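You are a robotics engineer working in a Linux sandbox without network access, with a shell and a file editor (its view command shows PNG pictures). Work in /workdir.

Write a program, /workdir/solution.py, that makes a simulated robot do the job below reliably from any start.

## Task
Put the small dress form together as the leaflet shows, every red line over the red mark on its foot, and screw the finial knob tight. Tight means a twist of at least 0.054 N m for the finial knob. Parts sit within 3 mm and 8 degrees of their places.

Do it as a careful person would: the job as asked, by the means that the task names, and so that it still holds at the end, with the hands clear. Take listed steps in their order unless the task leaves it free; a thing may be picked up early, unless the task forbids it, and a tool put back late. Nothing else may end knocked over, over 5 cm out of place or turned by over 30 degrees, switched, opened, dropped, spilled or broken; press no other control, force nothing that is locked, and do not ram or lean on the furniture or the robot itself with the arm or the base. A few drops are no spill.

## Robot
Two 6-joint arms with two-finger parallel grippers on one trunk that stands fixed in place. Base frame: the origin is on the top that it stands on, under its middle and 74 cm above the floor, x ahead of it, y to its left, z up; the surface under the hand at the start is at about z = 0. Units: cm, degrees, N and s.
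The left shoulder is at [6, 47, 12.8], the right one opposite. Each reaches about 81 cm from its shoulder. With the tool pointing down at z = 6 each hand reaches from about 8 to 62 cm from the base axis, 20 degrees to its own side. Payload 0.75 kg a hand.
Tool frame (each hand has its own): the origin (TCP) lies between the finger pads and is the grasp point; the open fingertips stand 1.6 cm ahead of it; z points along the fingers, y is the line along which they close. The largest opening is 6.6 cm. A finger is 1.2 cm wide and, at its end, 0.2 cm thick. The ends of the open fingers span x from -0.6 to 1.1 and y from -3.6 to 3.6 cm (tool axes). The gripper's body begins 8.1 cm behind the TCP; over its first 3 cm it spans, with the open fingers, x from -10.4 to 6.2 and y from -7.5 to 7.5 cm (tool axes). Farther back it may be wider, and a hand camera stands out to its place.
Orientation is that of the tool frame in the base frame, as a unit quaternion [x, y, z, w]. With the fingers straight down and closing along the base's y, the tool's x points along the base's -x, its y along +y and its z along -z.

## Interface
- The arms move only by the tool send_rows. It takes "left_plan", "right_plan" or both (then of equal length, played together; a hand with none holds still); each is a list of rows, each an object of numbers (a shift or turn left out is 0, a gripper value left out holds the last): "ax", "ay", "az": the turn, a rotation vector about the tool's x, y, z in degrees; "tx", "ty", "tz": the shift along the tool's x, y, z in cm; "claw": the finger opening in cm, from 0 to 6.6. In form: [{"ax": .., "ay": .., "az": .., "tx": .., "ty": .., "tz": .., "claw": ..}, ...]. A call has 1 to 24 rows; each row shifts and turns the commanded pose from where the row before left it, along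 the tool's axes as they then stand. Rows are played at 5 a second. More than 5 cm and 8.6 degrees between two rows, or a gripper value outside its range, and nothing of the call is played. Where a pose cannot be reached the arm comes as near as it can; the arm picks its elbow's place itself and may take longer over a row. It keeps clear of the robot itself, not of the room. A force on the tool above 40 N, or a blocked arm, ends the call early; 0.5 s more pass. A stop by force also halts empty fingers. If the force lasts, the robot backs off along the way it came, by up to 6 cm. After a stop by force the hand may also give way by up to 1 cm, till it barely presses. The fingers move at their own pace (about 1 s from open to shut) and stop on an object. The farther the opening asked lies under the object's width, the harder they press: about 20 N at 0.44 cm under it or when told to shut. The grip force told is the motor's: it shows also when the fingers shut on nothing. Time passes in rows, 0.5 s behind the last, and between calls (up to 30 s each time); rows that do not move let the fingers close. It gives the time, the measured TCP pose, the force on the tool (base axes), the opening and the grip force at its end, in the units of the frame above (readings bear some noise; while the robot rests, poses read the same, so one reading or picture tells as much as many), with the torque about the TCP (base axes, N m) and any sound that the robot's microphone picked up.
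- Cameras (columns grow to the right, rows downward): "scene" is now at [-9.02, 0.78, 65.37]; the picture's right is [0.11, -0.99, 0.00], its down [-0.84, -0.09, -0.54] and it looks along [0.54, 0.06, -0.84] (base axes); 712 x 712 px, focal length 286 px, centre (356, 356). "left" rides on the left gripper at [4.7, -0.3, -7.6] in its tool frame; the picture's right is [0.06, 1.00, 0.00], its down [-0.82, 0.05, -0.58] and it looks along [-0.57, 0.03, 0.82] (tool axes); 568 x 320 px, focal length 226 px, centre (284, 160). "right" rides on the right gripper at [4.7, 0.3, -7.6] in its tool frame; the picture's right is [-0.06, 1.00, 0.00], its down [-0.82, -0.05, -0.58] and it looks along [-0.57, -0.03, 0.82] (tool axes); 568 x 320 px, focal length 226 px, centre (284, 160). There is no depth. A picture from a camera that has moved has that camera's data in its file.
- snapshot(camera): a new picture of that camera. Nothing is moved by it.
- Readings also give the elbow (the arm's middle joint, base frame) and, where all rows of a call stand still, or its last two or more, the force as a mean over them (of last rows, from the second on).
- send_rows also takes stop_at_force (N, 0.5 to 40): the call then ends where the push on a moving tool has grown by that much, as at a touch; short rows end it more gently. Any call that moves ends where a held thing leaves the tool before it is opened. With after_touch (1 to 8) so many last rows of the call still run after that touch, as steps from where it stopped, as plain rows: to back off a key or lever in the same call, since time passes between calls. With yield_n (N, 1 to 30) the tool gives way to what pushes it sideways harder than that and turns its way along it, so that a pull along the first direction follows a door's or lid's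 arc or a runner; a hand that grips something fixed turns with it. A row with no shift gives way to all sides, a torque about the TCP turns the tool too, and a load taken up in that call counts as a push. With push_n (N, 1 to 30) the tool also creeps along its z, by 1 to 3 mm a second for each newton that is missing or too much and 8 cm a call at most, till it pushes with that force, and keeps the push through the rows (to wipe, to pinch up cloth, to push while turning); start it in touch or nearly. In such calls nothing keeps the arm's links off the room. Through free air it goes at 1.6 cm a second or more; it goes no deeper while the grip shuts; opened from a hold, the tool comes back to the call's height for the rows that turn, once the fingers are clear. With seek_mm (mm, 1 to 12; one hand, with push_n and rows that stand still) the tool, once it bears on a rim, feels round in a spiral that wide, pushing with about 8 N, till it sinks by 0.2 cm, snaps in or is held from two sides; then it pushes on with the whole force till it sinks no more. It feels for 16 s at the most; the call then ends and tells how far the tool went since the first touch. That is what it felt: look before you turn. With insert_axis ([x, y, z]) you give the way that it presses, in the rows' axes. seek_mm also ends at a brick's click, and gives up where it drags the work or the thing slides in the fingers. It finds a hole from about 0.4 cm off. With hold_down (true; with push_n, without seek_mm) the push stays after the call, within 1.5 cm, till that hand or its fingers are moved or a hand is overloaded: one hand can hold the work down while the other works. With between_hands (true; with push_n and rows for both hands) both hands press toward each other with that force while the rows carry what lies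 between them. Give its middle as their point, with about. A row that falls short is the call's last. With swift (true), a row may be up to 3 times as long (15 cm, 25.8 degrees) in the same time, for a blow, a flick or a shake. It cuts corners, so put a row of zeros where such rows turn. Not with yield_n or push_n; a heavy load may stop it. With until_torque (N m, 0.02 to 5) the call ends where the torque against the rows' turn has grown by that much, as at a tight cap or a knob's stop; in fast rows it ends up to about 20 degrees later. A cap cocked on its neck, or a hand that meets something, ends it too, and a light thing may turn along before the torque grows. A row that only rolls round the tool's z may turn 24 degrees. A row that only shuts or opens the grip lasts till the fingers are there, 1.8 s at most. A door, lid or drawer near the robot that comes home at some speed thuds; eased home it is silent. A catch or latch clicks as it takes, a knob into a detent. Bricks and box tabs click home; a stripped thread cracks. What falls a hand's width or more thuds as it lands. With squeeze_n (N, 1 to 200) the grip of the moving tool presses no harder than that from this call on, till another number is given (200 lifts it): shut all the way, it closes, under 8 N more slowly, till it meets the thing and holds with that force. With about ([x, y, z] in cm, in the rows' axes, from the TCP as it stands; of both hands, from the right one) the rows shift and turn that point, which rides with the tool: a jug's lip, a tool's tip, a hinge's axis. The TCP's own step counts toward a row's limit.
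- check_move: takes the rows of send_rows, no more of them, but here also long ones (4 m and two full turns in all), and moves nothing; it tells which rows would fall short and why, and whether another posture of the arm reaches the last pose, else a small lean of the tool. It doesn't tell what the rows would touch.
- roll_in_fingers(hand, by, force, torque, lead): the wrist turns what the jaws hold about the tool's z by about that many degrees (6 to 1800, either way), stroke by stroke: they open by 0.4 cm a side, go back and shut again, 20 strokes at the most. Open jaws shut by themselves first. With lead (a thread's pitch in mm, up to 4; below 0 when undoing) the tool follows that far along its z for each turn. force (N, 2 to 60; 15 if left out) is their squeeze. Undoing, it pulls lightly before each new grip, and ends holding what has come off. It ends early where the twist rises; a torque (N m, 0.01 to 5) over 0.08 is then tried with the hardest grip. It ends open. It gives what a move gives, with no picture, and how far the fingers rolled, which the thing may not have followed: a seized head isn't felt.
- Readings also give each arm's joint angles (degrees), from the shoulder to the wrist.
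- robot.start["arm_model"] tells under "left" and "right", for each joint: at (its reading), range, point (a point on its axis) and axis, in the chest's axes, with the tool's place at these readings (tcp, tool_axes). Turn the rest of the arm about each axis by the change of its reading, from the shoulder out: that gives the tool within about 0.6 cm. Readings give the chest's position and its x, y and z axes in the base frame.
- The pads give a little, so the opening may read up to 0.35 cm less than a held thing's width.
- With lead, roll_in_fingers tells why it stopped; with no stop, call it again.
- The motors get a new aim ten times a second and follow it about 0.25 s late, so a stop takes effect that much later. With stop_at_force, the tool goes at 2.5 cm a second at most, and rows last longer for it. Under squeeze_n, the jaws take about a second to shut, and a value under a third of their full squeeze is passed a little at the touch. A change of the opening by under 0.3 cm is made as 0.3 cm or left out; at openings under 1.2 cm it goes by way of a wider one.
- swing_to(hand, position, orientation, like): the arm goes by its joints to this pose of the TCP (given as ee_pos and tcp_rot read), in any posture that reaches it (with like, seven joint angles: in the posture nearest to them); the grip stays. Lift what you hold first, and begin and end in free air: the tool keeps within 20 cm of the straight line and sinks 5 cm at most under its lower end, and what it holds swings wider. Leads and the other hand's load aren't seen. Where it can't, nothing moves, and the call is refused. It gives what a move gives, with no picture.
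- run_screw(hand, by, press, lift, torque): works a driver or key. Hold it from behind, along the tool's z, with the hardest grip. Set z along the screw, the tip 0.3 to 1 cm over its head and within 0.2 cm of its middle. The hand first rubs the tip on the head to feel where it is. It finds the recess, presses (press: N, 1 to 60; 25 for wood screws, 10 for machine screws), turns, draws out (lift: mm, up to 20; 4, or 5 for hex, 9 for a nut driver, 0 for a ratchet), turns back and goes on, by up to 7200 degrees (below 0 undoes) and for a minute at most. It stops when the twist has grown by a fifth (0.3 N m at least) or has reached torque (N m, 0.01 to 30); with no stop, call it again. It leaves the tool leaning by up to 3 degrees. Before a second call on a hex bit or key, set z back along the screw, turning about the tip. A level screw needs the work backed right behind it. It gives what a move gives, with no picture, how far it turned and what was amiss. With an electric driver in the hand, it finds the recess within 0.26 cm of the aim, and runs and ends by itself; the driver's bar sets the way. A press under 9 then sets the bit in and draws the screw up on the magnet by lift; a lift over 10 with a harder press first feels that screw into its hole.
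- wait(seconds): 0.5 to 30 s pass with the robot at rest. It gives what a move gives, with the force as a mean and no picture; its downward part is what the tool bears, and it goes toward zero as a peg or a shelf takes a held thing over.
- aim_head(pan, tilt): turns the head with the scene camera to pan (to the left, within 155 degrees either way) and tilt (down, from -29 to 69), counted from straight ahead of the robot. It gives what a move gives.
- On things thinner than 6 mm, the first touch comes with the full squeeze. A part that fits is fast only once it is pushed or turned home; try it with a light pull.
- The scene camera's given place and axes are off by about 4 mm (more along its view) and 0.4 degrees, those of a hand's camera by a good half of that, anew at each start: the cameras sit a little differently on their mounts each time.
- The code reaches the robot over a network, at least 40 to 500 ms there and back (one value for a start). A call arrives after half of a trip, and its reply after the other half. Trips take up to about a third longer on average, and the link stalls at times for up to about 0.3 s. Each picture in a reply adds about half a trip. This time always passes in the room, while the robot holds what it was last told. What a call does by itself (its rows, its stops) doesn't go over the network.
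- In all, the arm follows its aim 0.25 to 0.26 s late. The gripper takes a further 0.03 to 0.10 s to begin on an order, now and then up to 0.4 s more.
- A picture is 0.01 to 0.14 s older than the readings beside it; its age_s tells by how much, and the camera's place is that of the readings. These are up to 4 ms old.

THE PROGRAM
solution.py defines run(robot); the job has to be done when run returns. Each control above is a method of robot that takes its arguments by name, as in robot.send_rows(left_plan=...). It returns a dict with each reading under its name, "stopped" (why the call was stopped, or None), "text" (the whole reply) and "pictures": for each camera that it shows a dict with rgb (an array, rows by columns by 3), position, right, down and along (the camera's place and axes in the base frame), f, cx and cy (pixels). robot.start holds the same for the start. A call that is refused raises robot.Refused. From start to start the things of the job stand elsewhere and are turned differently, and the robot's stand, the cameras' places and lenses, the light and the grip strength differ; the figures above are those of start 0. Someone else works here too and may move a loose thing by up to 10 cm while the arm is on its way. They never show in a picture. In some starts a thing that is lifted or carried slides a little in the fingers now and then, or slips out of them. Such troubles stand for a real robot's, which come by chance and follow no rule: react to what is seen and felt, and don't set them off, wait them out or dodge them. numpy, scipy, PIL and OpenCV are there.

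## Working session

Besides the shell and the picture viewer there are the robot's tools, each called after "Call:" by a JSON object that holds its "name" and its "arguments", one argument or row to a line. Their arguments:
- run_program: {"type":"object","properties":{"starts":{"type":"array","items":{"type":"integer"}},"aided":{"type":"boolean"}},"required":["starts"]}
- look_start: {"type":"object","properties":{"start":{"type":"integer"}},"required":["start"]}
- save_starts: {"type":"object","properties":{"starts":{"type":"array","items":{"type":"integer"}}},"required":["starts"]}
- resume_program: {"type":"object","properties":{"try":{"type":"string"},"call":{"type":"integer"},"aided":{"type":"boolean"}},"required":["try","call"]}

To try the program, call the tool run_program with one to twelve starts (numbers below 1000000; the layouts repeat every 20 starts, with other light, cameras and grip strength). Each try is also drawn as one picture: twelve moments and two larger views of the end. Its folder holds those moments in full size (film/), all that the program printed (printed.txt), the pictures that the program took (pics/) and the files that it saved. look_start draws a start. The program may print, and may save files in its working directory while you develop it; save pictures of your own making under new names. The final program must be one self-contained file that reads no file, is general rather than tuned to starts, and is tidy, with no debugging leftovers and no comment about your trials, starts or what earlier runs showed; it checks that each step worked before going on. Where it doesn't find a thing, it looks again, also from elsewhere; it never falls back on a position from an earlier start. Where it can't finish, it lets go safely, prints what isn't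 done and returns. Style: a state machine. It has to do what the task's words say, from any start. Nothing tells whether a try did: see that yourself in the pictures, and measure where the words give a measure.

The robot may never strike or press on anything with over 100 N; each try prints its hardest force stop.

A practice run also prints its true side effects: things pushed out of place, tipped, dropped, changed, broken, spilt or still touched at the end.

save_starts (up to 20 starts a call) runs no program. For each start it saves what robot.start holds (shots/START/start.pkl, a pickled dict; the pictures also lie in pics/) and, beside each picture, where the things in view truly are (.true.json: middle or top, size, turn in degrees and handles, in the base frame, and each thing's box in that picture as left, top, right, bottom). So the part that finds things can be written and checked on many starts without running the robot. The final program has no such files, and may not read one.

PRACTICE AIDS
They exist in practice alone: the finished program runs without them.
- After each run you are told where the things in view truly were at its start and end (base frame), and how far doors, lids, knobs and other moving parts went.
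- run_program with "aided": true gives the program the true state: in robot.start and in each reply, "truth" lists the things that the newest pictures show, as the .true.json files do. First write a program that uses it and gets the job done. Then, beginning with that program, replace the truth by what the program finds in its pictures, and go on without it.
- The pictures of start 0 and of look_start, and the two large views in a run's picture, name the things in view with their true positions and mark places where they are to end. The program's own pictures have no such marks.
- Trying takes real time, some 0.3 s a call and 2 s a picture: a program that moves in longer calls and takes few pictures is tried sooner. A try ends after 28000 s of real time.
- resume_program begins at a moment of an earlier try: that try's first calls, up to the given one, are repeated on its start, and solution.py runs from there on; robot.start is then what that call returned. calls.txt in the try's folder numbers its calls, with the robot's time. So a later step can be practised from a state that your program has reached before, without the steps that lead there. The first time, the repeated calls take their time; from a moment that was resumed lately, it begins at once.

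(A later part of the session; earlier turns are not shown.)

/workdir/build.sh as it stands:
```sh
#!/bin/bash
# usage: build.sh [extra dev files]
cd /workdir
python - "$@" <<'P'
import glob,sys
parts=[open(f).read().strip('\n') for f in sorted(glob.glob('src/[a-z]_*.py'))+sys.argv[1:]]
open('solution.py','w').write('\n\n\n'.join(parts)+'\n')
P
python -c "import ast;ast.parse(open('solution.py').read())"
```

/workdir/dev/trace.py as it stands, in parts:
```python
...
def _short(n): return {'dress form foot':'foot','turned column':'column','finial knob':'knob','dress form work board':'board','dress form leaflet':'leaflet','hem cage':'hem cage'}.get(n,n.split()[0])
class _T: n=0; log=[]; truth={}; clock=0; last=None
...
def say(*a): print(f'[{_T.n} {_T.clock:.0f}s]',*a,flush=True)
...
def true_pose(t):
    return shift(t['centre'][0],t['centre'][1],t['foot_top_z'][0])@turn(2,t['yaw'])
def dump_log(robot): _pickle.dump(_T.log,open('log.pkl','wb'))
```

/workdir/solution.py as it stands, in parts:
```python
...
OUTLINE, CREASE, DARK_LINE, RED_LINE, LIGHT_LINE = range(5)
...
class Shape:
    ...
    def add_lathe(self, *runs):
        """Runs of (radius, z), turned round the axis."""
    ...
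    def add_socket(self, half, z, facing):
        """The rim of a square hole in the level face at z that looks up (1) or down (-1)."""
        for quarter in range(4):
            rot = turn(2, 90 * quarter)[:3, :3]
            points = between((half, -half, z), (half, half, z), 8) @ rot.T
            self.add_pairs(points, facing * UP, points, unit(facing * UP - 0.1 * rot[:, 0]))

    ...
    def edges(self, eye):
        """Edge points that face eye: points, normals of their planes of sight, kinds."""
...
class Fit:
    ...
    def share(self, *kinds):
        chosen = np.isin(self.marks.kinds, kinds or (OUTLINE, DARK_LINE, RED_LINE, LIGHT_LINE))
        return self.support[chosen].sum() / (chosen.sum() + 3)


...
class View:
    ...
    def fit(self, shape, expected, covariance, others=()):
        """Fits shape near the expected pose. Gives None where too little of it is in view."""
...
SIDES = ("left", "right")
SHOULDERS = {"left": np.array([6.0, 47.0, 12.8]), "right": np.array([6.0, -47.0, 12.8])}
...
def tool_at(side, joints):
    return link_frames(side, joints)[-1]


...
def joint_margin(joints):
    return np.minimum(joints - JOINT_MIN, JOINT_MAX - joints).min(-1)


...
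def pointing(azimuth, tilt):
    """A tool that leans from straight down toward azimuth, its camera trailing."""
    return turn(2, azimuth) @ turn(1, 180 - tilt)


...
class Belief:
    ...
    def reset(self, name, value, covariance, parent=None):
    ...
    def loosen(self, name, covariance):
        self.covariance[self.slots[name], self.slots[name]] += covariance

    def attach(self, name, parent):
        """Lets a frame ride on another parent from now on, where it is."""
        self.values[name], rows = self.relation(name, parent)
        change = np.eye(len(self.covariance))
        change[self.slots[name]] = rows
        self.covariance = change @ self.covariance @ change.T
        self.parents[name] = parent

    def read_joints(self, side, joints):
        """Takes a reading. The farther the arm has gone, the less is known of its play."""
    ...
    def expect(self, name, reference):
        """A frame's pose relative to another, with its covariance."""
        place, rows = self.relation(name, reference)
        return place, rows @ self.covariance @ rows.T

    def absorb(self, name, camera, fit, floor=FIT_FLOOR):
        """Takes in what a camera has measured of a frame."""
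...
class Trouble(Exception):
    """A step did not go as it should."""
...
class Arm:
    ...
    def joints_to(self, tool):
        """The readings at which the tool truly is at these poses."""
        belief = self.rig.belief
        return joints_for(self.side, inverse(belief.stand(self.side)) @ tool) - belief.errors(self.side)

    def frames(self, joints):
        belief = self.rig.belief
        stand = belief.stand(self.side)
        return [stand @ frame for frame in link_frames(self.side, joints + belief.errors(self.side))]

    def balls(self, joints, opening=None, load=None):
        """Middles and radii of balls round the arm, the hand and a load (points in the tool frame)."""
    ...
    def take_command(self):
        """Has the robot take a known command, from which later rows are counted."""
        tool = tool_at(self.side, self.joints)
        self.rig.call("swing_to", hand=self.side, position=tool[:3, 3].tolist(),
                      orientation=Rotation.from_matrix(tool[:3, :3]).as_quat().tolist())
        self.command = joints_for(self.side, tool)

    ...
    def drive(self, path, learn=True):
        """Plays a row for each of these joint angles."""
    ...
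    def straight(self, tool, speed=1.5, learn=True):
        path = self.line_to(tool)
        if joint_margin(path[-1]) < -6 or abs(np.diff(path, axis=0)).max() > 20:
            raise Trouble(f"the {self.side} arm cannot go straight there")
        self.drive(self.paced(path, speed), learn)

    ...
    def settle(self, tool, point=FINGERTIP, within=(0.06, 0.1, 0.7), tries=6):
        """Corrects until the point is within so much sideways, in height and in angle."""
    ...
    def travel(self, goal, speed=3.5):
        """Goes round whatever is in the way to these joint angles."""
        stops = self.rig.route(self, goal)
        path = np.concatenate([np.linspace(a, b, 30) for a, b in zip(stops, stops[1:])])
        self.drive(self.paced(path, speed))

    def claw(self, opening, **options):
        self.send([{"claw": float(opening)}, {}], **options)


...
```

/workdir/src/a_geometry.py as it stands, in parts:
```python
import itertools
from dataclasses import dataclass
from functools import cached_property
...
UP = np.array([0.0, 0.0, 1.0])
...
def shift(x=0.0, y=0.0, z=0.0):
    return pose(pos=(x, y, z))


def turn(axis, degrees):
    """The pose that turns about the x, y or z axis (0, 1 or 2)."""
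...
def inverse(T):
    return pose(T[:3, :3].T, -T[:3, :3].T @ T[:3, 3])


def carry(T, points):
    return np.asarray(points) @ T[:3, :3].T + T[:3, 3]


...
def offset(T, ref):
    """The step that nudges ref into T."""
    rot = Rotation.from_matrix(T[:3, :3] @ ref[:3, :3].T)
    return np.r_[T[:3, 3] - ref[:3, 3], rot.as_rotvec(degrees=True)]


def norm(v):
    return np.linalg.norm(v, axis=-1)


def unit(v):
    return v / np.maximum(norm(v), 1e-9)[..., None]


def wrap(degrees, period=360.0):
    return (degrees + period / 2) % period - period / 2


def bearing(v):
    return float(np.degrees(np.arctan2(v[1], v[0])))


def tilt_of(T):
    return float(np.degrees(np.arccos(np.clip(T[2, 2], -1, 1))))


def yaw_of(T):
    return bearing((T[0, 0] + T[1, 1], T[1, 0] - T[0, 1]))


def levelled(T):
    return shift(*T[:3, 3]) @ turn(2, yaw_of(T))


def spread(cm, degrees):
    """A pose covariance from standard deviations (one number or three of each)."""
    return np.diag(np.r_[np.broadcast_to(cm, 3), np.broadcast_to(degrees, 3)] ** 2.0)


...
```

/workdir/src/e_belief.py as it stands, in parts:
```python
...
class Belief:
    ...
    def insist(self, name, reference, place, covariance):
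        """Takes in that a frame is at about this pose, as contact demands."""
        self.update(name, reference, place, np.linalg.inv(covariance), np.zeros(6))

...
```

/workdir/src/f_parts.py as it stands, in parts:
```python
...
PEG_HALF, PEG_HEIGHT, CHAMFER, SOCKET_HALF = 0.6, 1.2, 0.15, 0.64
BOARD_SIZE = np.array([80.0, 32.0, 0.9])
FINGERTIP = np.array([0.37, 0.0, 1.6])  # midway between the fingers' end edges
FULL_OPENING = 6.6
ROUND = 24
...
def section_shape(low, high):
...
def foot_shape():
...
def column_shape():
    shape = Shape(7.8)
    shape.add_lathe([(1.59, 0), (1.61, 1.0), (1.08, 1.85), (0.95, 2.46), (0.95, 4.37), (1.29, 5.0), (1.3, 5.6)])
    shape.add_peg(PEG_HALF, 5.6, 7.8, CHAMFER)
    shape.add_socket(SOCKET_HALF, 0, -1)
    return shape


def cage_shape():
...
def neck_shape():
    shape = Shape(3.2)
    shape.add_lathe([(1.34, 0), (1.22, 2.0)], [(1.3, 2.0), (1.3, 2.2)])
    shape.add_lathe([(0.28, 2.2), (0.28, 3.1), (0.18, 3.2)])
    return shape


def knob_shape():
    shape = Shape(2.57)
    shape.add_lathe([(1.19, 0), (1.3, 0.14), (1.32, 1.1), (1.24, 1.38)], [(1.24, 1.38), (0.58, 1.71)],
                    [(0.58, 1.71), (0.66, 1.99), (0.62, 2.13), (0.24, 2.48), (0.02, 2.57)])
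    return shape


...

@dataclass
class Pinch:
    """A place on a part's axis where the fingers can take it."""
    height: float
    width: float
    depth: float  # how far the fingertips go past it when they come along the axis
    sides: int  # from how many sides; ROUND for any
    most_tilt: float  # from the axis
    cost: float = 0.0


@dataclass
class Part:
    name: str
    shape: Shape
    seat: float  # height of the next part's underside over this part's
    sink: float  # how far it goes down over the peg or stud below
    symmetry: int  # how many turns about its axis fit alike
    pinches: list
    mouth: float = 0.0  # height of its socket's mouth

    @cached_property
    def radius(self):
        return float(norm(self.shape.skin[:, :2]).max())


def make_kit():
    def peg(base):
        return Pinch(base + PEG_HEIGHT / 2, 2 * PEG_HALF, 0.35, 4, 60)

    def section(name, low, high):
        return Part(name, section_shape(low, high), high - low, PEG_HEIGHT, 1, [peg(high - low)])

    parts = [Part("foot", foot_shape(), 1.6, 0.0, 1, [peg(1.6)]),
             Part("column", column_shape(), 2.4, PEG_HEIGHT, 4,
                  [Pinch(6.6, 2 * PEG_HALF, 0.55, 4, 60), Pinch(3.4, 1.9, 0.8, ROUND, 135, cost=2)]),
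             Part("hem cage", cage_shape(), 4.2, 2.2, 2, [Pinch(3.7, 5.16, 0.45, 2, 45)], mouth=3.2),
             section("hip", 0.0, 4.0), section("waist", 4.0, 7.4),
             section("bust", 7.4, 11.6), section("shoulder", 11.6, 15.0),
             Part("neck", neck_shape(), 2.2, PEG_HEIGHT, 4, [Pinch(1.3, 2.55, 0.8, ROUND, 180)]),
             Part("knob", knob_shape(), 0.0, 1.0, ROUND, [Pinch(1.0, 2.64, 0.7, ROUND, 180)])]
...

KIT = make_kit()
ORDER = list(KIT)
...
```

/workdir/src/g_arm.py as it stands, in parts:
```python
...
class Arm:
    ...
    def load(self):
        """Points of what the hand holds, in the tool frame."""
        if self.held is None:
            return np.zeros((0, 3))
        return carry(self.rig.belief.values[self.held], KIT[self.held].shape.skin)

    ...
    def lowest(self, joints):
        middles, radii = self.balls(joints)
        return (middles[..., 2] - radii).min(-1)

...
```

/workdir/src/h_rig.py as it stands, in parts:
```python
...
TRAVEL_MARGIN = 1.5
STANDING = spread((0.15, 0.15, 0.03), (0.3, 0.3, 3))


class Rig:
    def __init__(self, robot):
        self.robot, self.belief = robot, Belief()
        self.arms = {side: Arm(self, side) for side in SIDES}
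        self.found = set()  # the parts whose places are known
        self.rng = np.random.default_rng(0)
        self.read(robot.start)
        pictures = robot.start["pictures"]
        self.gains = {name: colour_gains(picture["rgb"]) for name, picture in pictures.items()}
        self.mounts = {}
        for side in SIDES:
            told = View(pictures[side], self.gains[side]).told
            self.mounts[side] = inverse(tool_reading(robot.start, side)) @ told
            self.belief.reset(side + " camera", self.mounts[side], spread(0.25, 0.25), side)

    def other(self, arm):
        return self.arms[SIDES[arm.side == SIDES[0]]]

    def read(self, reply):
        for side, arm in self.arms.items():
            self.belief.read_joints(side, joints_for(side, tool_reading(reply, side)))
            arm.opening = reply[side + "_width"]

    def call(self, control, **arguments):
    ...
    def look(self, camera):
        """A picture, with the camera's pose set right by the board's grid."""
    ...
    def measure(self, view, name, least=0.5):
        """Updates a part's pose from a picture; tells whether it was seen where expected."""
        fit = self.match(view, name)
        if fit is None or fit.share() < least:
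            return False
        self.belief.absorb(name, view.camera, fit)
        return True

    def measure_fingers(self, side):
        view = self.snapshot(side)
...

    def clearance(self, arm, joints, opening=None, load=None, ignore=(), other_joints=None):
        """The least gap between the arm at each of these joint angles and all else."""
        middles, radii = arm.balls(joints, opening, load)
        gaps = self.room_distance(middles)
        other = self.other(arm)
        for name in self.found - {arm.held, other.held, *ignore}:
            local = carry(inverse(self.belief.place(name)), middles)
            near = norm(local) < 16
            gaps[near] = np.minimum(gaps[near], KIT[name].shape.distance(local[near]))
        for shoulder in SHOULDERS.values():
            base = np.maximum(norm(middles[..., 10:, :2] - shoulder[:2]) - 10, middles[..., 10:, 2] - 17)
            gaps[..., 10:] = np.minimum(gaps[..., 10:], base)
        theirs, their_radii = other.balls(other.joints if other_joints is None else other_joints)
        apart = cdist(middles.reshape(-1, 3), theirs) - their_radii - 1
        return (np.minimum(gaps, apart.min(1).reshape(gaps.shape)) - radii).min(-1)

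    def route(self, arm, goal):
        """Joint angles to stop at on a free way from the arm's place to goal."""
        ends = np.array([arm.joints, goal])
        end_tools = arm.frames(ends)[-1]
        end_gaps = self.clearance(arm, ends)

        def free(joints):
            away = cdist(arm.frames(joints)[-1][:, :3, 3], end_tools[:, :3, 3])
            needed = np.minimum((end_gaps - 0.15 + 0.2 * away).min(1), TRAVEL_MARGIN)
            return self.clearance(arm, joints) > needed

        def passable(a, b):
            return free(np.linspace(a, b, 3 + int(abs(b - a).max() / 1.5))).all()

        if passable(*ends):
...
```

```bash
cd /workdir; python - <<'P'
s=open('src/f_parts.py').read()
old=s[s.index("@dataclass\nclass Pinch"):s.index("KIT = make_kit()")]
new='''@dataclass
class Pinch:
    """A place on a part's axis where the fingers can take it."""
    height: float
    width: float
    depth: float  # how far the fingertips go past it when they come along the axis
    sides: int  # from how many sides
    most_tilt: int  # from the axis
    across: float = FINGERTIP[0]  # where it lies along the tool's x
    cost: float = 0.0


@dataclass
class Part:
    name: str
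    shape: Shape
    pinches: list
    carrier: str  # the part whose peg or stud it goes on
    seat: float  # the height of its underside on that part
    symmetry: int = 1  # how many turns about its axis fit alike
    sink: float = PEG_HEIGHT  # how far it goes down over the peg
    mouth: float = 0.0  # the height of its socket's mouth

    @cached_property
    def radius(self):
        return float(norm(self.shape.skin[:, :2]).max())

    @cached_property
    def middle(self):
        return UP * self.shape.height / 2


def make_kit():
    def peg(base):
        return Pinch(base + PEG_HEIGHT / 2, 2 * PEG_HALF, 0.35, 4, 60)

    def section(name, low, high, carrier, seat):
        return Part(name, section_shape(low, high), [peg(high - low)], carrier, seat)

    shaft = Pinch(3.4, 1.9, 0.8, ROUND, 135, cost=2)
    parts = [Part("foot", foot_shape(), [peg(1.6)], "board", BOARD_SIZE[2]),
             Part("column", column_shape(), [Pinch(6.6, 2 * PEG_HALF, 0.55, 4, 60), shaft], "foot", 1.6, 4),
             Part("hem cage", cage_shape(), [Pinch(3.7, 5.16, 0.45, 2, 45)], "column", 2.4, 2, 2.2, 3.2),
             section("hip", 0.0, 4.0, "column", 6.6),
             section("waist", 4.0, 7.4, "hip", 4.0),
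             section("bust", 7.4, 11.6, "waist", 3.4),
             section("shoulder", 11.6, 15.0, "bust", 4.2),
             Part("neck", neck_shape(), [Pinch(1.3, 2.55, 0.8, ROUND, 180)], "shoulder", 3.4, 4),
             Part("knob", knob_shape(), [Pinch(1.0, 2.64, 0.7, ROUND, 180, across=0)], "neck", 2.2, ROUND, 1.0)]
    return {part.name: part for part in parts}


'''
s=s.replace(old,new)
s=s.replace('''    shape.add_lathe([(0.28, 2.2), (0.28, 3.1), (0.18, 3.2)])
''','''    shape.add_lathe([(0.28, 2.2), (0.28, 3.1), (0.18, 3.2)])
    shape.add_socket(SOCKET_HALF, 0, -1)
''')
open('src/f_parts.py','w').write(s)

s=open('src/h_rig.py').read()
s=s.replace('''STANDING = spread((0.15, 0.15, 0.03), (0.3, 0.3, 3))
''','''PARKED = {"left": np.array([-15.0, 0, 88, 0, 80, 0]), "right": np.array([15.0, 0, 88, 0, 80, 0])}
''')
s=s.replace('''        self.belief.absorb(name, view.camera, fit)
        return True

    def measure_fingers''','''        self.take_in(view, name, fit)
        return True

    def take_in(self, view, name, fit):
        floor = spread(0.015, 0.2)
        sight = carry(fit.pose, KIT[name].middle)
        floor[:3, :3] += 0.012 ** 2 * np.outer(sight, sight)
        self.belief.absorb(name, view.camera, fit, floor)

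    def measure_fingers''')
s=s.replace("def clearance(self, arm, joints, opening=None, load=None, ignore=(), other_joints=None):","def clearance(self, arm, joints, opening=None, ignore=(), other_joints=None):").replace("arm.balls(joints, opening, load)","arm.balls(joints, opening)")
s=s.replace('''        end_gaps = self.clearance(arm, ends)
''','''        end_gaps = self.clearance(arm, ends)
        floor = min(self.safe_height(), *arm.lowest(ends)) - 1
''').replace("            return self.clearance(arm, joints) > needed\n","            return (self.clearance(arm, joints) > needed) & (arm.lowest(joints) > floor)\n")
s=s.replace('''    def route(self''','''    def safe_height(self):
        """Above this no loose part can be met, wherever it has been put."""
        return 10.0 if self.belief.parents.get("column", "board") == "board" else 7.8

    def raised(self, arm, joints):
        """Joint angles at the safe height over these, or the same where there is no need or room."""
        rise = self.safe_height() - arm.lowest(joints)
        if rise < 0.5:
            return joints
        tool = arm.frames(joints)[-1]
        inward = unit((SHOULDERS[arm.side] - tool[:3, 3]) * (1, 1, 0))
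        for back in (0, 2, 4, 7, 10):
            higher = arm.joints_to(shift(*(rise * UP + back * inward)) @ tool)
            if joint_margin(higher) > -2 and abs(higher - joints).max() < 45 and self.clearance(arm, higher) > 0.7:
                return higher
        return joints

    def route(self''')
s=s.replace('''        self.found = set()  # the parts whose places are known
''','''        self.found = set()  # the parts whose places are known
        self.built = []  # the parts that are in their places
''')
s=s.replace('''        return 10.0 if self.belief.parents.get("column", "board") == "board" else 7.8''','''        return 7.8 if "column" in self.built else 10.0''')
open('src/h_rig.py','w').write(s)
P
cat > src/k_plans.py <<'P'
# ----------------------------------------------------------------------------
# Planning: which hand takes a part how, and where to
# ----------------------------------------------------------------------------

FINGER_ROOM = 1.5  # how much wider than the part the fingers come to it
BACK_OFF = 3.5  # the straight last stretch to a grip
HOVER = 1.5  # between peg and socket where the carrying ends
EXTRA_MOVE = 2.5  # the cost of putting a part down and taking it up again
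SITE_ROOM = 12.5  # what the gripper needs beside the tall form


@dataclass
class Move:
    name: str
    arm: Arm
    grip: np.ndarray  # the tool's pose in the part's frame
    pinch: Pinch
    target: np.ndarray
    fits: bool  # whether it goes on the form, or else on the board


class Grips:
    """All the ways to take a part that lies as it does now."""

    def __init__(self, part, place):
        self.part, self.pinches, poses = part, [], []
        for pinch in part.pinches:
            first = bearing(place[2, :2]) if pinch.sides == ROUND and tilt_of(place) > 5 else 0
            for side in range(pinch.sides):
                for tilt in range(-pinch.most_tilt, pinch.most_tilt + 1, 15):
                    depth = pinch.depth - 0.45 * abs(np.sin(np.radians(tilt)))
                    poses.append(shift(z=pinch.height) @ pointing(first + 360 * side / pinch.sides, tilt)
                                 @ shift(-pinch.across, 0, depth - FINGERTIP[2]))
                    self.pinches.append(pinch)
        self.poses = np.array(poses)

    def costs(self, rig, arm, places, lift, tilt_cost=1 / 30):
        """For each place and grip, how awkward it is; infinite where it can't be done."""
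        tools = np.array(places)[:, None] @ self.poses
        costs = np.full(tools.shape[:2], np.inf)
        parked = PARKED[rig.other(arm).side]
        for pinch in self.part.pinches:
            chosen = (tools[..., 2, 2] < -0.45) & (abs(tools[..., 2, 1]) < 0.3)
            chosen &= np.array([other is pinch for other in self.pinches])
            tool = tools[chosen]
            joints = arm.joints_to(np.array([tool, tool @ shift(z=-BACK_OFF), shift(z=lift) @ tool]))
            margin = np.where(abs(joints - joints[0]).max((0, 2)) < 30, joint_margin(joints).min(0), 0)
            gap = np.zeros(len(tool))
            opening = min(pinch.width + FINGER_ROOM, FULL_OPENING)
            gap[margin > 2] = rig.clearance(arm, joints[:2, margin > 2], opening, [self.part.name], parked).min(0)
            cost = (pinch.cost + tilt_cost * np.degrees(np.arccos(np.minimum(-tool[:, 2, 2], 1)))
                    + 3 * abs(tool[:, 2, 1]) + 4 / np.maximum(margin, 1) + 0.4 / np.maximum(gap + 0.3, 0.1))
            costs[chosen] = np.where(gap > 0.05, cost, np.inf)
        return costs


def board_spots(rig, rim):
    """Points on the board that keep rim from its edges."""
    xs, ys = (np.linspace(rim - half, half - rim, int(half)) for half in BOARD_SIZE[:2] / 2)
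    return carry(rig.belief.place("board"), [(x, y, BOARD_SIZE[2]) for x in xs for y in ys])


def gaps_to(rig, name, spots):
    """How far upright lines through spots are from a part."""
    skin = carry(rig.belief.place(name), KIT[name].shape.skin)
    return cdist(spots[:, :2], skin[:, :2]).min(1)


def crowds(rig, name, spots):
    """Whether a loose part would be in the way of a form at spots, or the form in the way to it."""
    middle = carry(rig.belief.place(name), KIT[name].middle)
    late = ORDER.index(name) > ORDER.index("hip")
    return (gaps_to(rig, name, spots) < KIT["foot"].radius + 1.2) | (late & (norm((spots - middle)[:, :2]) < SITE_ROOM))


def choose_site(rig):
    """A pose for the foot, where one hand can work the knob from above and the other can watch."""
    foot = rig.belief.place("foot")
    grips = Grips(KIT["foot"], foot)
    spots = board_spots(rig, KIT["foot"].radius + 0.7)
    crowding = sum(EXTRA_MOVE * crowds(rig, name, spots) + 4 / (gaps_to(rig, name, spots) + 1) for name in ORDER[1:])
    best = np.inf, None, None
    for arm in rig.arms.values():
        watcher = SHOULDERS[rig.other(arm).side]
        tops = np.array([shift(*spot) @ shift(z=31.5) @ pointing(bearing(spot - SHOULDERS[arm.side]), 0)
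                         for spot in spots])
        margin = joint_margin(arm.joints_to(tops))
        costs = np.where(margin > 3, crowding + norm((spots - watcher)[:, :2]) / 5 + 5 / np.maximum(margin, 1), np.inf)
        costs += min(grips.costs(rig, arm, [foot], 3).min(), 2 * EXTRA_MOVE)
        spot = spots[costs.argmin()]
        if costs.min() < best[0]:
            best = costs.min(), arm, shift(*spot) @ turn(2, bearing(watcher - spot) + 90)
    if best[1] is None:
        raise Trouble("there is no place to build on")
    return best[1:]


def free_spots(rig, name, site):
    """A few spots on the board, well apart, where a part can wait."""
    part = KIT[name]
    spots = board_spots(rig, part.radius + 0.7)
    gaps = np.min([gaps_to(rig, other, spots) for other in rig.found - {name}], axis=0) - part.radius
    if name != "foot":
        gaps = np.minimum(gaps, norm((spots - site[:3, 3])[:, :2]) - SITE_ROOM + 1)
    reach = np.max([norm((spots - shoulder)[:, :2]) for shoulder in SHOULDERS.values()], axis=0)
    costs = np.where(gaps > 1.5, 6 / np.maximum(gaps, 1) + np.maximum(reach - 52, 0) / 6, np.inf)
    chosen = []
    while len(chosen) < 8 and np.isfinite(costs.min()):
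        chosen.append((spots[costs.argmin()], 1 / gaps[costs.argmin()]))
        costs[norm(spots - chosen[-1][0]) < 6] = np.inf
    return chosen


def seat_of(rig, name):
    """The pose that a part is to have on its carrier."""
    part = KIT[name]
    carrier = rig.belief.place(part.carrier) @ shift(z=part.seat)
    astray = wrap(yaw_of(carrier) - yaw_of(rig.belief.place("foot")))
    return levelled(carrier) @ turn(2, -np.clip(astray, -1, 1))


def last_costs(rig, arm, grips, site):
    """The poses in which the part may end, and the costs of bringing it there with each grip."""
    part = grips.part
    if part.name == "foot":
        return [site], grips.costs(rig, arm, [site], 3)
    seats = [seat_of(rig, part.name) @ turn(2, 360 * k / part.symmetry) for k in range(part.symmetry)]
    if part.pinches[0].sides == ROUND:
        seats = [seats[0] @ turn(2, angle) for angle in range(0, 360, 45)]
    costs = grips.costs(rig, arm, seats, part.sink + HOVER, 1 / 12)
    tools = np.array(seats)[:, None] @ grips.poses
    sight = unit((seats[0][:3, 3] - SHOULDERS[rig.other(arm).side]) * (1, 1, 0))
    costs += 1.5 * (1 - abs(tools[..., :3, 1] @ sight))
    costs[:, [pinch is not part.pinches[0] for pinch in grips.pinches]] = np.inf
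    if part.pinches[0].sides == ROUND:
        costs[tools[..., 2, 2] > -0.999] = np.inf
    return seats, costs


def plan_move(rig, name, builder, site, clear_only=False):
    """The first of the few moves that bring a part to its place, or only out of the way."""
    part, place = KIT[name], rig.belief.place(name)
    grips = Grips(part, place)
    arms = list(rig.arms.values())
    ends, end_costs = last_costs(rig, builder, grips, site) if not clear_only else (None, None)
    here = [grips.costs(rig, arm, [place], 3)[0] for arm in arms]
    direct = np.inf if clear_only else here[arms.index(builder)] + end_costs
    if np.min(direct) > 2 * EXTRA_MOVE:
        spots = free_spots(rig, name, site)
        for rests in ([np.eye(4)], [np.eye(4), *lying_rests(part, place)]):
            stops = [shift(*spot) @ turn(2, angle) @ rest for spot, _ in spots
                     for angle in range(0, 360, 45) for rest in rests]
            if not stops:
                break
            tolls = EXTRA_MOVE + np.repeat([toll for _, toll in spots], len(stops) // len(spots))
            costs = [grips.costs(rig, arm, stops, 3) for arm in arms]
            if clear_only:
                onward = np.array([0 if tilt_of(stop) < 1 else np.inf for stop in stops])
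                onward = onward + np.minimum(costs[arms.index(builder)].min(1), 2 * EXTRA_MOVE)
            else:
                onward = (costs[arms.index(builder)] + end_costs.min(0)).min(1)
            for _ in range(2):
                leaving = [(cost + (tolls + onward)[:, None]).min(0) for cost in costs]
                onward = np.min([onward] + [(cost + rest).min(1) for cost, rest in zip(costs, leaving)], axis=0)
            totals = np.array([first + cost + (tolls + onward)[:, None] for first, cost in zip(here, costs)])
            if totals.min() < np.min(direct):
                hand, stop, grip = np.unravel_index(totals.argmin(), totals.shape)
                return Move(name, arms[hand], grips.poses[grip], grips.pinches[grip], stops[stop], False)
            if np.isfinite(np.min(direct)):
                break
    if not np.isfinite(np.min(direct)):
        raise Trouble(f"no hand can bring the {name} to its place")
    end, grip = np.unravel_index(direct.argmin(), direct.shape)
    return Move(name, builder, grips.poses[grip], grips.pinches[grip], ends[end], name != "foot")


def lying_rests(part, place):
    """The part on its side, with the same side up as now."""
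    if part.pinches[-1].sides != ROUND:
        return []
    rot = turn(1, -SIDE_TILTS[part.name]) @ turn(2, -bearing(place[2, :2]))
    skin = carry(rot, part.shape.skin)
    return [shift(-skin[:, 0].mean(), 0, -skin[:, 2].min()) @ rot]


SIDE_TILTS = {"column": 93.5, "neck": 91, "knob": 89}
P
cat > src/m_job.py <<'P'
# ----------------------------------------------------------------------------
# The job
# ----------------------------------------------------------------------------

ON_BOARD = spread((0.3, 0.3, 0.02), (0.2, 0.2, 4))
SEATED = spread((0.03, 0.03, 0.02), (0.2, 0.2, 2.5))
SLID = spread((0.15, 0.03, 0.15), (1.0, 4.0, 2.0))
TWIST = 0.07  # N m
THREAD_LEAD = 1.0  # mm


class State(Enum):
    WAKE, SURVEY, CHOOSE, REACH, GRASP, SET_DOWN, READ_SOCKET, ALIGN, INSERT, RELEASE, SCREW, \
        INSPECT, RECOVER, LEAVE, DONE = range(15)


class Job:
    def __init__(self, robot):
        self.rig = Rig(robot)
        self.belief = self.rig.belief
        self.builder = self.site = self.move = None
        self.tight = False

    def run(self):
        state = State.WAKE
        while state is not State.DONE:
            try:
                state = getattr(self, state.name.lower())()
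            except Trouble as trouble:
                print(f"{state.name}: {trouble}")
                state = State.RECOVER

    # Helpers

    def go(self, arm, goal, speed=3.5):
        """Goes over the loose parts, and down only once they are seen where they were."""
        rig = self.rig
        if norm((tool_at(arm.side, goal) - tool_at(arm.side, arm.joints))[:2, 3]) > 5:
            over = rig.raised(arm, goal)
            for stop in (rig.raised(arm, arm.joints), over):
                if abs(stop - arm.joints).max() > 0.5:
                    arm.travel(stop, speed)
            if over is goal:
                return
            self.watch()
        arm.travel(goal, speed)

    def watch(self):
        pass

    def park(self, arm):
        if abs(arm.joints - PARKED[arm.side]).max() > 3:
            self.go(arm, PARKED[arm.side])

    def holding(self, target):
        """The tool's pose at which the held part is at target."""
        return target @ inverse(self.belief.values[self.move.name])

    def astray(self, name):
        """A part's step from its seat, in its carrier's frame."""
        part = KIT[name]
        return offset(self.belief.place(name, part.carrier), shift(z=part.seat))

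    def jostled(self):
        """Allows for the form's having shifted within its play."""
        self.belief.loosen("foot", spread((0.03, 0.03, 0), (0, 0, 0.5)))
        for name in self.rig.built[1:]:
            self.belief.loosen(name, spread((0.015, 0.015, 0), (0, 0, 1)))

    def look_at_joint(self, arm):
        """Measures the moved part and the top of the form; tells whether both were seen."""
        rig, view = self.rig, self.rig.look(arm.side)
        seen = [rig.measure(view, name, 0.4) for name in (self.move.name, *rig.built[:-3:-1])]
        return seen[0] and any(seen[1:])

    def let_go(self, parent, place, doubt):
        arm, name = self.move.arm, self.move.name
        arm.claw(self.move.pinch.width + FINGER_ROOM)
        arm.held = None
        self.belief.reset(name, place, doubt, parent)
        arm.straight(arm.tool @ shift(z=-BACK_OFF))

    # States

    def choose(self):
        rig = self.rig
        if rig.built == ORDER:
            return State.INSPECT
        if not rig.built:
            if self.site is None:
                self.builder, self.site = choose_site(rig)
            for name in ORDER[1:]:
                if crowds(rig, name, self.site[None, :3, 3])[0]:
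                    self.move = plan_move(rig, name, self.builder, self.site, clear_only=True)
                    return State.REACH
            away = offset(self.belief.place("foot"), self.site)
            if norm(away[:3]) < 1.2 and norm(away[3:]) < 15:
                rig.built.append("foot")
        self.move = plan_move(rig, ORDER[len(rig.built)], self.builder, self.site)
        return State.REACH

    def reach(self):
        rig, arm, name = self.rig, self.move.arm, self.move.name
        self.park(rig.other(arm))
        arm.claw(self.move.pinch.width + FINGER_ROOM)
        self.go(arm, arm.joints_to(self.belief.place(name) @ self.move.grip @ shift(z=-BACK_OFF)))
        self.belief.loosen(name, spread((0.1, 0.1, 0), (0, 0, 1)))
        if not rig.measure(rig.look(arm.side), name):
            rig.found.discard(name)
            raise Trouble(f"the {name} is not where it was")
        return State.GRASP

    def grasp(self):
        rig, belief, move = self.rig, self.belief, self.move
        arm, name = move.arm, move.name
        near = belief.place(name) @ move.grip @ shift(z=-1.4)
        arm.straight(near)
        arm.settle(near, (0.15, 0.3, 1.5))
        if not rig.measure(rig.look(arm.side), name, 0.4):
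            rig.found.discard(name)
            raise Trouble(f"the {name} is not between the fingers")
        tool = belief.place(name) @ move.grip
        arm.straight(tool)
        arm.settle(tool, (0.1, 0.1, 1.0), tries=4)
        arm.claw(0)
        belief.attach(name, arm.side)
        arm.held = name
        if abs(arm.opening - move.pinch.width) > 0.4:
            raise Trouble(f"the fingers did not shut on the {name}")
        belief.loosen(name, spread((0.03, 0.15, 0.03), (1, 0.5, 2)))
        held = belief.values[name]
        centred = shift(y=-carry(held, UP * move.pinch.height)[1]) @ held
        belief.insist(name, arm.side, centred, spread((9, 0.04, 9), 90))
        arm.bearing_foot = name == "foot"
        arm.straight(shift(z=3) @ arm.tool)
        if not rig.measure(rig.look(arm.side), name, 0.4):
            raise Trouble(f"the {name} has not come up with the hand")
        if not move.fits:
            return State.SET_DOWN
        if name == "neck":
            return State.READ_SOCKET
        self.relabel(inverse(seat_of(rig, name)) @ move.target)
        return State.ALIGN

    def relabel(self, variant):
        """Turns the held part's frame so that it goes on its seat as it would have as that variant."""
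        self.belief.values[self.move.name] = self.belief.values[self.move.name] @ turn(2, -yaw_of(variant))

    def set_down(self):
        rig, arm, name, target = self.rig, self.move.arm, self.move.name, self.move.target
        self.go(arm, arm.joints_to(self.holding(shift(z=2) @ target)), 2.5)
        self.belief.loosen(name, SLID)
        if not rig.measure(rig.look(arm.side), name, 0.4):
            raise Trouble(f"the {name} has slid in the fingers")
        near = self.holding(shift(z=0.6) @ target)
        arm.straight(near)
        arm.settle(near, (0.3, 0.12, 1.5))
        arm.straight(self.holding(shift(z=-0.05) @ target), learn=False)
        if arm.bearing_foot:
            arm.bearing_foot = False
            arm.drive([arm.joints], learn=False)
        place = self.belief.place(name)
        place[2, 3] = target[2, 3]
        if tilt_of(target) < 1:
            place = levelled(place)
        self.let_go("board", inverse(self.belief.place("board")) @ place, ON_BOARD)
        if not rig.measure(rig.look(arm.side), name):
            rig.found.discard(name)
            return State.SURVEY
        return State.CHOOSE

    def read_socket(self):
        """Shows the neck's underside to the other hand's camera, for the turn of its socket."""
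        rig, belief, arm = self.rig, self.belief, self.move.arm
        eye = rig.other(arm)
        for x, y, z, tilt in itertools.product((26, 34), (0, 8), (24, 30), (55, 45)):
            spot = np.array([x, y * np.sign(SHOULDERS[arm.side][1]), z])
            facing = bearing(SHOULDERS[eye.side] - spot)
            joints = arm.joints_to(shift(*spot) @ pointing(facing, tilt) @ shift(*-FINGERTIP))
            if joint_margin(joints) < 2 or rig.clearance(arm, joints) < TRAVEL_MARGIN:
                continue
            viewpoint = rig.viewpoint(eye, spot, (0, 8, 16), (15, 17), lambda azimuth:
                                      abs(wrap(azimuth - facing - 180)) / 20, joints)
            if viewpoint is not None:
                break
        else:
            raise Trouble("the neck cannot be shown to the other hand")
        self.go(arm, joints, 2.5)
        self.go(eye, viewpoint)
        belief.loosen("neck", SLID)
        rig.measure(rig.look(arm.side), "neck", 0.4)
        view = rig.look(eye.side)
        held, shape = belief.values["neck"], KIT["neck"].shape
        expected, covariance = belief.expect("neck", view.camera)
        fits = {angle: view.fit(shape, expected @ turn(2, angle), covariance) for angle in range(0, 90, 6)}
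        angle = max(fits, key=lambda angle: fits[angle].share(CREASE) if fits[angle] else 0)
        if fits[angle] is None or fits[angle].share(CREASE) < 0.4:
            raise Trouble("the neck's socket cannot be made out")
        belief.values["neck"] = held @ turn(2, angle)
        belief.loosen("neck", spread(0, (0, 0, 5)))
        rig.measure(view, "neck")
        seat = seat_of(rig, "neck")
        sight = unit((seat[:3, 3] - SHOULDERS[eye.side]) * (1, 1, 0))

        def cost(variant):
            tool = self.holding(seat @ variant)
            return 4 / max(joint_margin(arm.joints_to(tool)), 0.1) - abs(tool[:3, 1] @ sight)

        self.relabel(min((turn(2, 90 * k) for k in range(4)), key=cost))
        self.park(eye)
        return State.ALIGN

    def hover(self, gap):
        name = self.move.name
        return self.holding(seat_of(self.rig, name) @ shift(z=KIT[name].sink + gap))

    def align(self):
        rig, belief, arm, name = self.rig, self.belief, self.move.arm, self.move.name
        part, eye = KIT[name], rig.other(arm)
        tool = self.hover(0.5)
        joint = carry(seat_of(rig, name), UP * (part.sink + part.mouth))
        closing = bearing(tool[:3, 1])
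        viewpoint = rig.viewpoint(eye, joint, (14, 24, 34), (16, 19, 22), lambda azimuth:
                                  abs(wrap(azimuth - closing, 180)) / 40, arm.joints_to(tool))
        if viewpoint is None:
            raise Trouble("the other hand finds no view of the form")
        self.go(arm, arm.joints_to(self.hover(HOVER + part.mouth)), 2.5)
        self.go(eye, viewpoint)
        belief.loosen(name, SLID)
        self.look_at_joint(arm)
        if not self.look_at_joint(eye):
            raise Trouble(f"the {name} and the form are not seen as expected")
        arm.straight(self.hover(0.5))
        mouth = carry(belief.values[name], UP * part.mouth)
        for _ in range(4):
            arm.settle(self.hover(0.3), (0.05, 0.12, 0.6), mouth)
            self.look_at_joint(arm)
            self.look_at_joint(eye)
            mouth = carry(belief.values[name], UP * part.mouth)
            miss = arm.miss(self.hover(0.3), mouth)
            if norm(miss[:2]) < 0.07 and abs(miss[2]) < 0.2 and norm(miss[3:]) < 1:
                break
        return State.INSERT

    def insert(self):
        arm, name = self.move.arm, self.move.name
        part, eye = KIT[name], self.rig.other(arm)
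        mouth = carry(self.belief.values[name], UP * part.mouth)
        for depth in (0.35, 0.7, part.sink - 0.05):
            arm.straight(self.hover(-depth), 0.4, learn=False)
            if arm.miss(self.hover(-depth), mouth)[2] > 0.25:
                break
        self.belief.loosen(name, SLID)
        self.jostled()
        self.look_at_joint(eye)
        if name == "knob":
            return State.SCREW
        if self.astray(name)[2] > part.sink - 0.5:
            arm.straight(self.hover(0.6), learn=False)
            return State.ALIGN
        return State.RELEASE

    def release(self):
        rig, arm, name = self.rig, self.move.arm, self.move.name
        part = KIT[name]
        self.let_go(part.carrier, shift(z=part.seat), SEATED + spread((0, 0, 0.3), 1))
        self.jostled()
        self.look_at_joint(arm)
        seen = self.look_at_joint(rig.other(arm))
        astray = self.astray(name)
        if not seen or abs(astray[:3]).max() > 0.15 or abs(astray[3:5]).max() > 2:
            raise Trouble(f"the {name} is not seated")
        self.belief.insist(name, part.carrier, shift(z=part.seat), SEATED)
        rig.built.append(name)
        return State.CHOOSE
P
sed -i 's/^from dataclasses import dataclass/from dataclasses import dataclass\nfrom enum import Enum/' src/a_geometry.py
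cat > dev/x3.py <<'P'
def setup(self,robot):
    rig=self.rig; B=rig.belief; tr={_short(t['name']):t for t in robot.start['truth']}
    t=tr['leaflet']; B.reset('leaflet',shift(t['centre'][0]-9.65,t['centre'][1])@turn(2,t['yaw']),spread(1,1))
    Tb=true_pose(tr['board']); B.reset('board',Tb,spread((.3,.3,.01),(.05,.05,2)))
    for n in ORDER: B.reset(n,inverse(Tb)@true_pose(tr[n]),spread((.4,.4,.03),(.3,.3,3)),'board'); rig.found.add(n)
def _wake(self):
    rig=self.rig; setup(self,rig.robot)
    for side,arm in rig.arms.items():
        arm.take_command(); say('fingers',rig.measure_fingers(side)); rig.look(side)
    for side,arm in rig.arms.items(): arm.travel(PARKED[side]); rig.look(side)
    return State.CHOOSE
Job.wake=_wake
def _watch(self):
    B=self.belief; self.rig.call('snapshot',camera='scene')
    for n in ORDER:
        if n in self.rig.built or B.parents[n]!='board' or n not in _T.truth: continue
        T=true_pose(_T.truth[n])
        if norm(T[:2,3]-B.place(n)[:2,3])>2 and _T.truth[n]['tilt']<3:
            say('MOVED',n); B.reset(n,inverse(B.place('board'))@T,spread((.4,.4,.03),(.3,.3,3)),'board'); self.moved=True; raise Trouble('moved')
Job.watch=_watch
def _recover(self):
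    if getattr(self,'moved',False) and not any(a.held for a in self.rig.arms.values()): self.moved=False; return State.CHOOSE
    return State.DONE
Job.recover=_recover
Job.survey=lambda self: State.DONE
Job.inspect=lambda self: State.DONE
def _screw(self):
    rig=self.rig; arm=self.move.arm; eye=rig.other(arm)
    for k in range(5):
        r=rig.call('roll_in_fingers',hand=arm.side,by=720,force=15,torque=TWIST,lead=THREAD_LEAD)
        self.belief.attach('knob','neck'); self.belief.loosen('knob',spread((.05,.05,.3),2)); self.jostled(); arm.held=None
        self.look_at_joint(eye); say('knob',self.astray('knob'),arm.joints,[(n,_T.truth[n]['yaw']) for n in ORDER if n in _T.truth],_T.truth['knob'])
        if 'twist' in r['text']: break
    arm.command=None; arm.straight(shift(z=3.5)@arm.tool); self.look_at_joint(eye); self.look_at_joint(arm)
    return State.DONE
Job.screw=_screw
def run(robot):
    job=Job(robot)
    try: job.run()
    except Exception:
        import traceback; traceback.print_exc(file=__import__('sys').stdout)
    say('built',job.rig.built); dump_log(robot)
P
cat >> dev/trace.py <<'P'
def _wrap_states():
    for st in State:
        nm=st.name.lower()
        if hasattr(Job,nm):
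            def f(self,_f=getattr(Job,nm),_n=st.name):
                t0=_time.process_time(); r=_f(self); m=self.move; extra=''
                if _n=='CHOOSE' and r is State.REACH: extra=f'{m.name} {m.arm.side} fits={m.fits} from {self.belief.place(m.name)[:2,3]} tilt {tilt_of(self.belief.place(m.name)):.0f} to {m.target[:2,3]} tilt {tilt_of(m.target):.0f} hand tilt {180-tilt_of(self.belief.place(m.name)@m.grip):.0f}/{180-tilt_of(m.target@m.grip):.0f}'
                if _n in('ALIGN','INSERT','RELEASE'): extra=f'{m.name} astray {self.astray(m.name)} sd {np.sqrt(np.diag(self.belief.expect(m.name,KIT[m.name].carrier)[1]))} F={_T.last.get(m.arm.side+"_contact_force")}'+(f' true {_T.truth[m.name]["centre"]} yaw {_T.truth[m.name]["yaw"]} tilt {_T.truth[m.name]["tilt"]}' if m.name in _T.truth else '')
                if _n=='GRASP': extra=f'{m.name} w={m.arm.opening} inhand {offset(self.belief.values[m.name],inverse(m.grip))[:3]}'
                say(_n,'->',r.name,extra,f'cpu {_time.process_time()-t0:.1f}'); return r
            setattr(Job,nm,f)
_wrap_states()
P
./build.sh dev/trace.py dev/x3.py
cat > dev/plantest.py <<'P'
exec(open('/workdir/solution.py').read())
import pickle,json,sys,glob
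class R: pass
for n in (map(int,sys.argv[1:]) if len(sys.argv)>1 else range(20)):
    r=R(); r.start=pickle.load(open(f'/workdir/shots/{n}/start.pkl','rb')); tr={}
    for f in glob.glob(f'/workdir/shots/{n}/pics/*.true.json'):
        j=json.load(open(f))
        for t in (j if isinstance(j,list) else j['things']): tr[t['name']]=t
    r.start['truth']=list(tr.values())
    if len(tr)<11 or any(t['tilt']>20 for k,t in tr.items() if 'leaf' not in k): print(n,'skip'); continue
    job=Job(r); setup(job,r); rig=job.rig; B=rig.belief
    for s in SIDES: B.read_joints(s,PARKED[s])
    out=[]; t0=_time.time()
    try:
        for _ in range(22):
            if rig.built==ORDER: break
            Job.choose.__defaults__[0](job); m=job.move
            out.append(f"{m.name[:3]}{m.arm.side[0].upper()}{180-tilt_of(B.place(m.name)@m.grip):.0f}/{180-tilt_of(m.target@m.grip):.0f}{'*' if m.fits else ''}")
            if m.fits: B.reset(m.name,shift(z=KIT[m.name].seat),SEATED,KIT[m.name].carrier); rig.built.append(m.name)
            else: B.reset(m.name,inverse(B.place('board'))@m.target,ON_BOARD,'board')
    except Trouble as e: out.append(str(e))
    print(n,job.builder.side[0],job.site[:2,3].round(),' '.join(out),round(_time.time()-t0),flush=True)
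P
python dev/plantest.py
```

```text
0 l [27. 12.] fooL0/0 colL0/0* hemL15/15* hipR0/0 hipL0/0* waiL0/0* busL0/0* shoR0/0 shoL0/0* necL0/0* knoR0/0 knoL0/0* 2
1 l [28. 12.] fooL15/15 colL30/30* hemL0/0* hipR0/0 hipL0/0* waiL0/0* busL0/0* shoR0/0 shoL0/0* necL0/0* knoR0/0 knoL0/0* 1
2 l [28. 11.] fooL15/15 colL0/0* hemR0/0 hemL15/15* hipR0/0 hipL15/15* waiL0/0* busL0/0* shoR0/0 shoL15/15* necL0/0* knoR0/0 knoL0/0* 1
3 r [ 28. -13.] fooR15/15 colR0/0* hemR15/15* hipR0/0* waiL0/0 waiR0/0* busR30/30* shoR0/0* necL0/0 necR0/0* knoR0/0* 2
4 skip
5 l [28. 28.] fooL0/0 colL15/15* hemL0/0* hipR0/0 hipL0/0* waiL0/0* busL0/0* shoR0/0 shoL0/0* necL0/0* knoR0/0 knoL0/0* 2
6 r [ 27. -12.] fooR0/0 colR0/0* hemL0/0 hemR0/0* hipR0/0* waiL0/0 waiR0/0* busL0/0 busR0/0* shoR0/0* necL0/0 necR0/0* knoR0/0* 2
7 r [ 26. -11.] fooR15/15 colR0/0* hemL0/0 hemR0/0* hipR0/0* waiL0/0 waiR0/0* busL0/0 busR15/15* shoR0/0* necL0/0 necR0/0* knoR0/0* 2
8 skip
9 l [29. 13.] hemL0/0 fooL0/0 colL30/30* hemL0/0* hipR0/0 hipL0/0* waiL0/0* busL0/0* shoR0/0 shoL0/0* necL0/0* knoR0/0 knoL0/0* 2
10 r [ 29. -13.] fooR0/0 colR0/0* hemR15/15* hipR0/0* waiL0/0 waiR0/0* busL15/15 busR0/0* shoR0/0* necL0/0 necR0/0* knoR0/0* 2
11 r [23. -9.] fooR0/0 colR15/15* hemR0/0* hipR0/0* waiL15/15 waiR0/0* busL0/0 busR15/15* shoR0/0* necL0/0 necR0/0* knoR0/0* 2
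12 r [ 28. -13.] fooR0/0 colR0/0* hemR30/30* hipL15/15 hipR0/0* waiL0/0 waiR0/0* busL0/0 busR0/0* shoR0/0* necL0/0 necR0/0* knoR0/0* 2
13 skip
14 skip
15 r [ 28. -20.] fooR0/0 colR0/0* hemR0/0* hipR30/30* waiL0/0 waiR0/0* busL15/15 busR0/0* shoR0/0* necL0/0 necR0/0* knoR0/0* 2
16 skip
17 l [30. 18.] fooL0/0 colL0/0* hemL15/15* hipR0/0 hipL0/0* waiL0/0* busL0/0* shoR0/0 shoL0/0* necL0/0* knoR0/0 knoL0/0* 2
18 r [ 24. -12.] fooR15/15 colR0/0* hemR0/0* hipR0/0* waiL0/0 waiR0/0* busL0/0 busR0/0* shoR0/0* necL0/0 necR0/0* knoR0/0* 2
19 l [24. 15.] fooL0/0 colL0/0* hemL0/0* hipR0/0 hipL0/0* waiL0/0* busL0/0* shoR0/0 shoL0/0* necL0/0* knoR0/0 knoL0/0* 2
```

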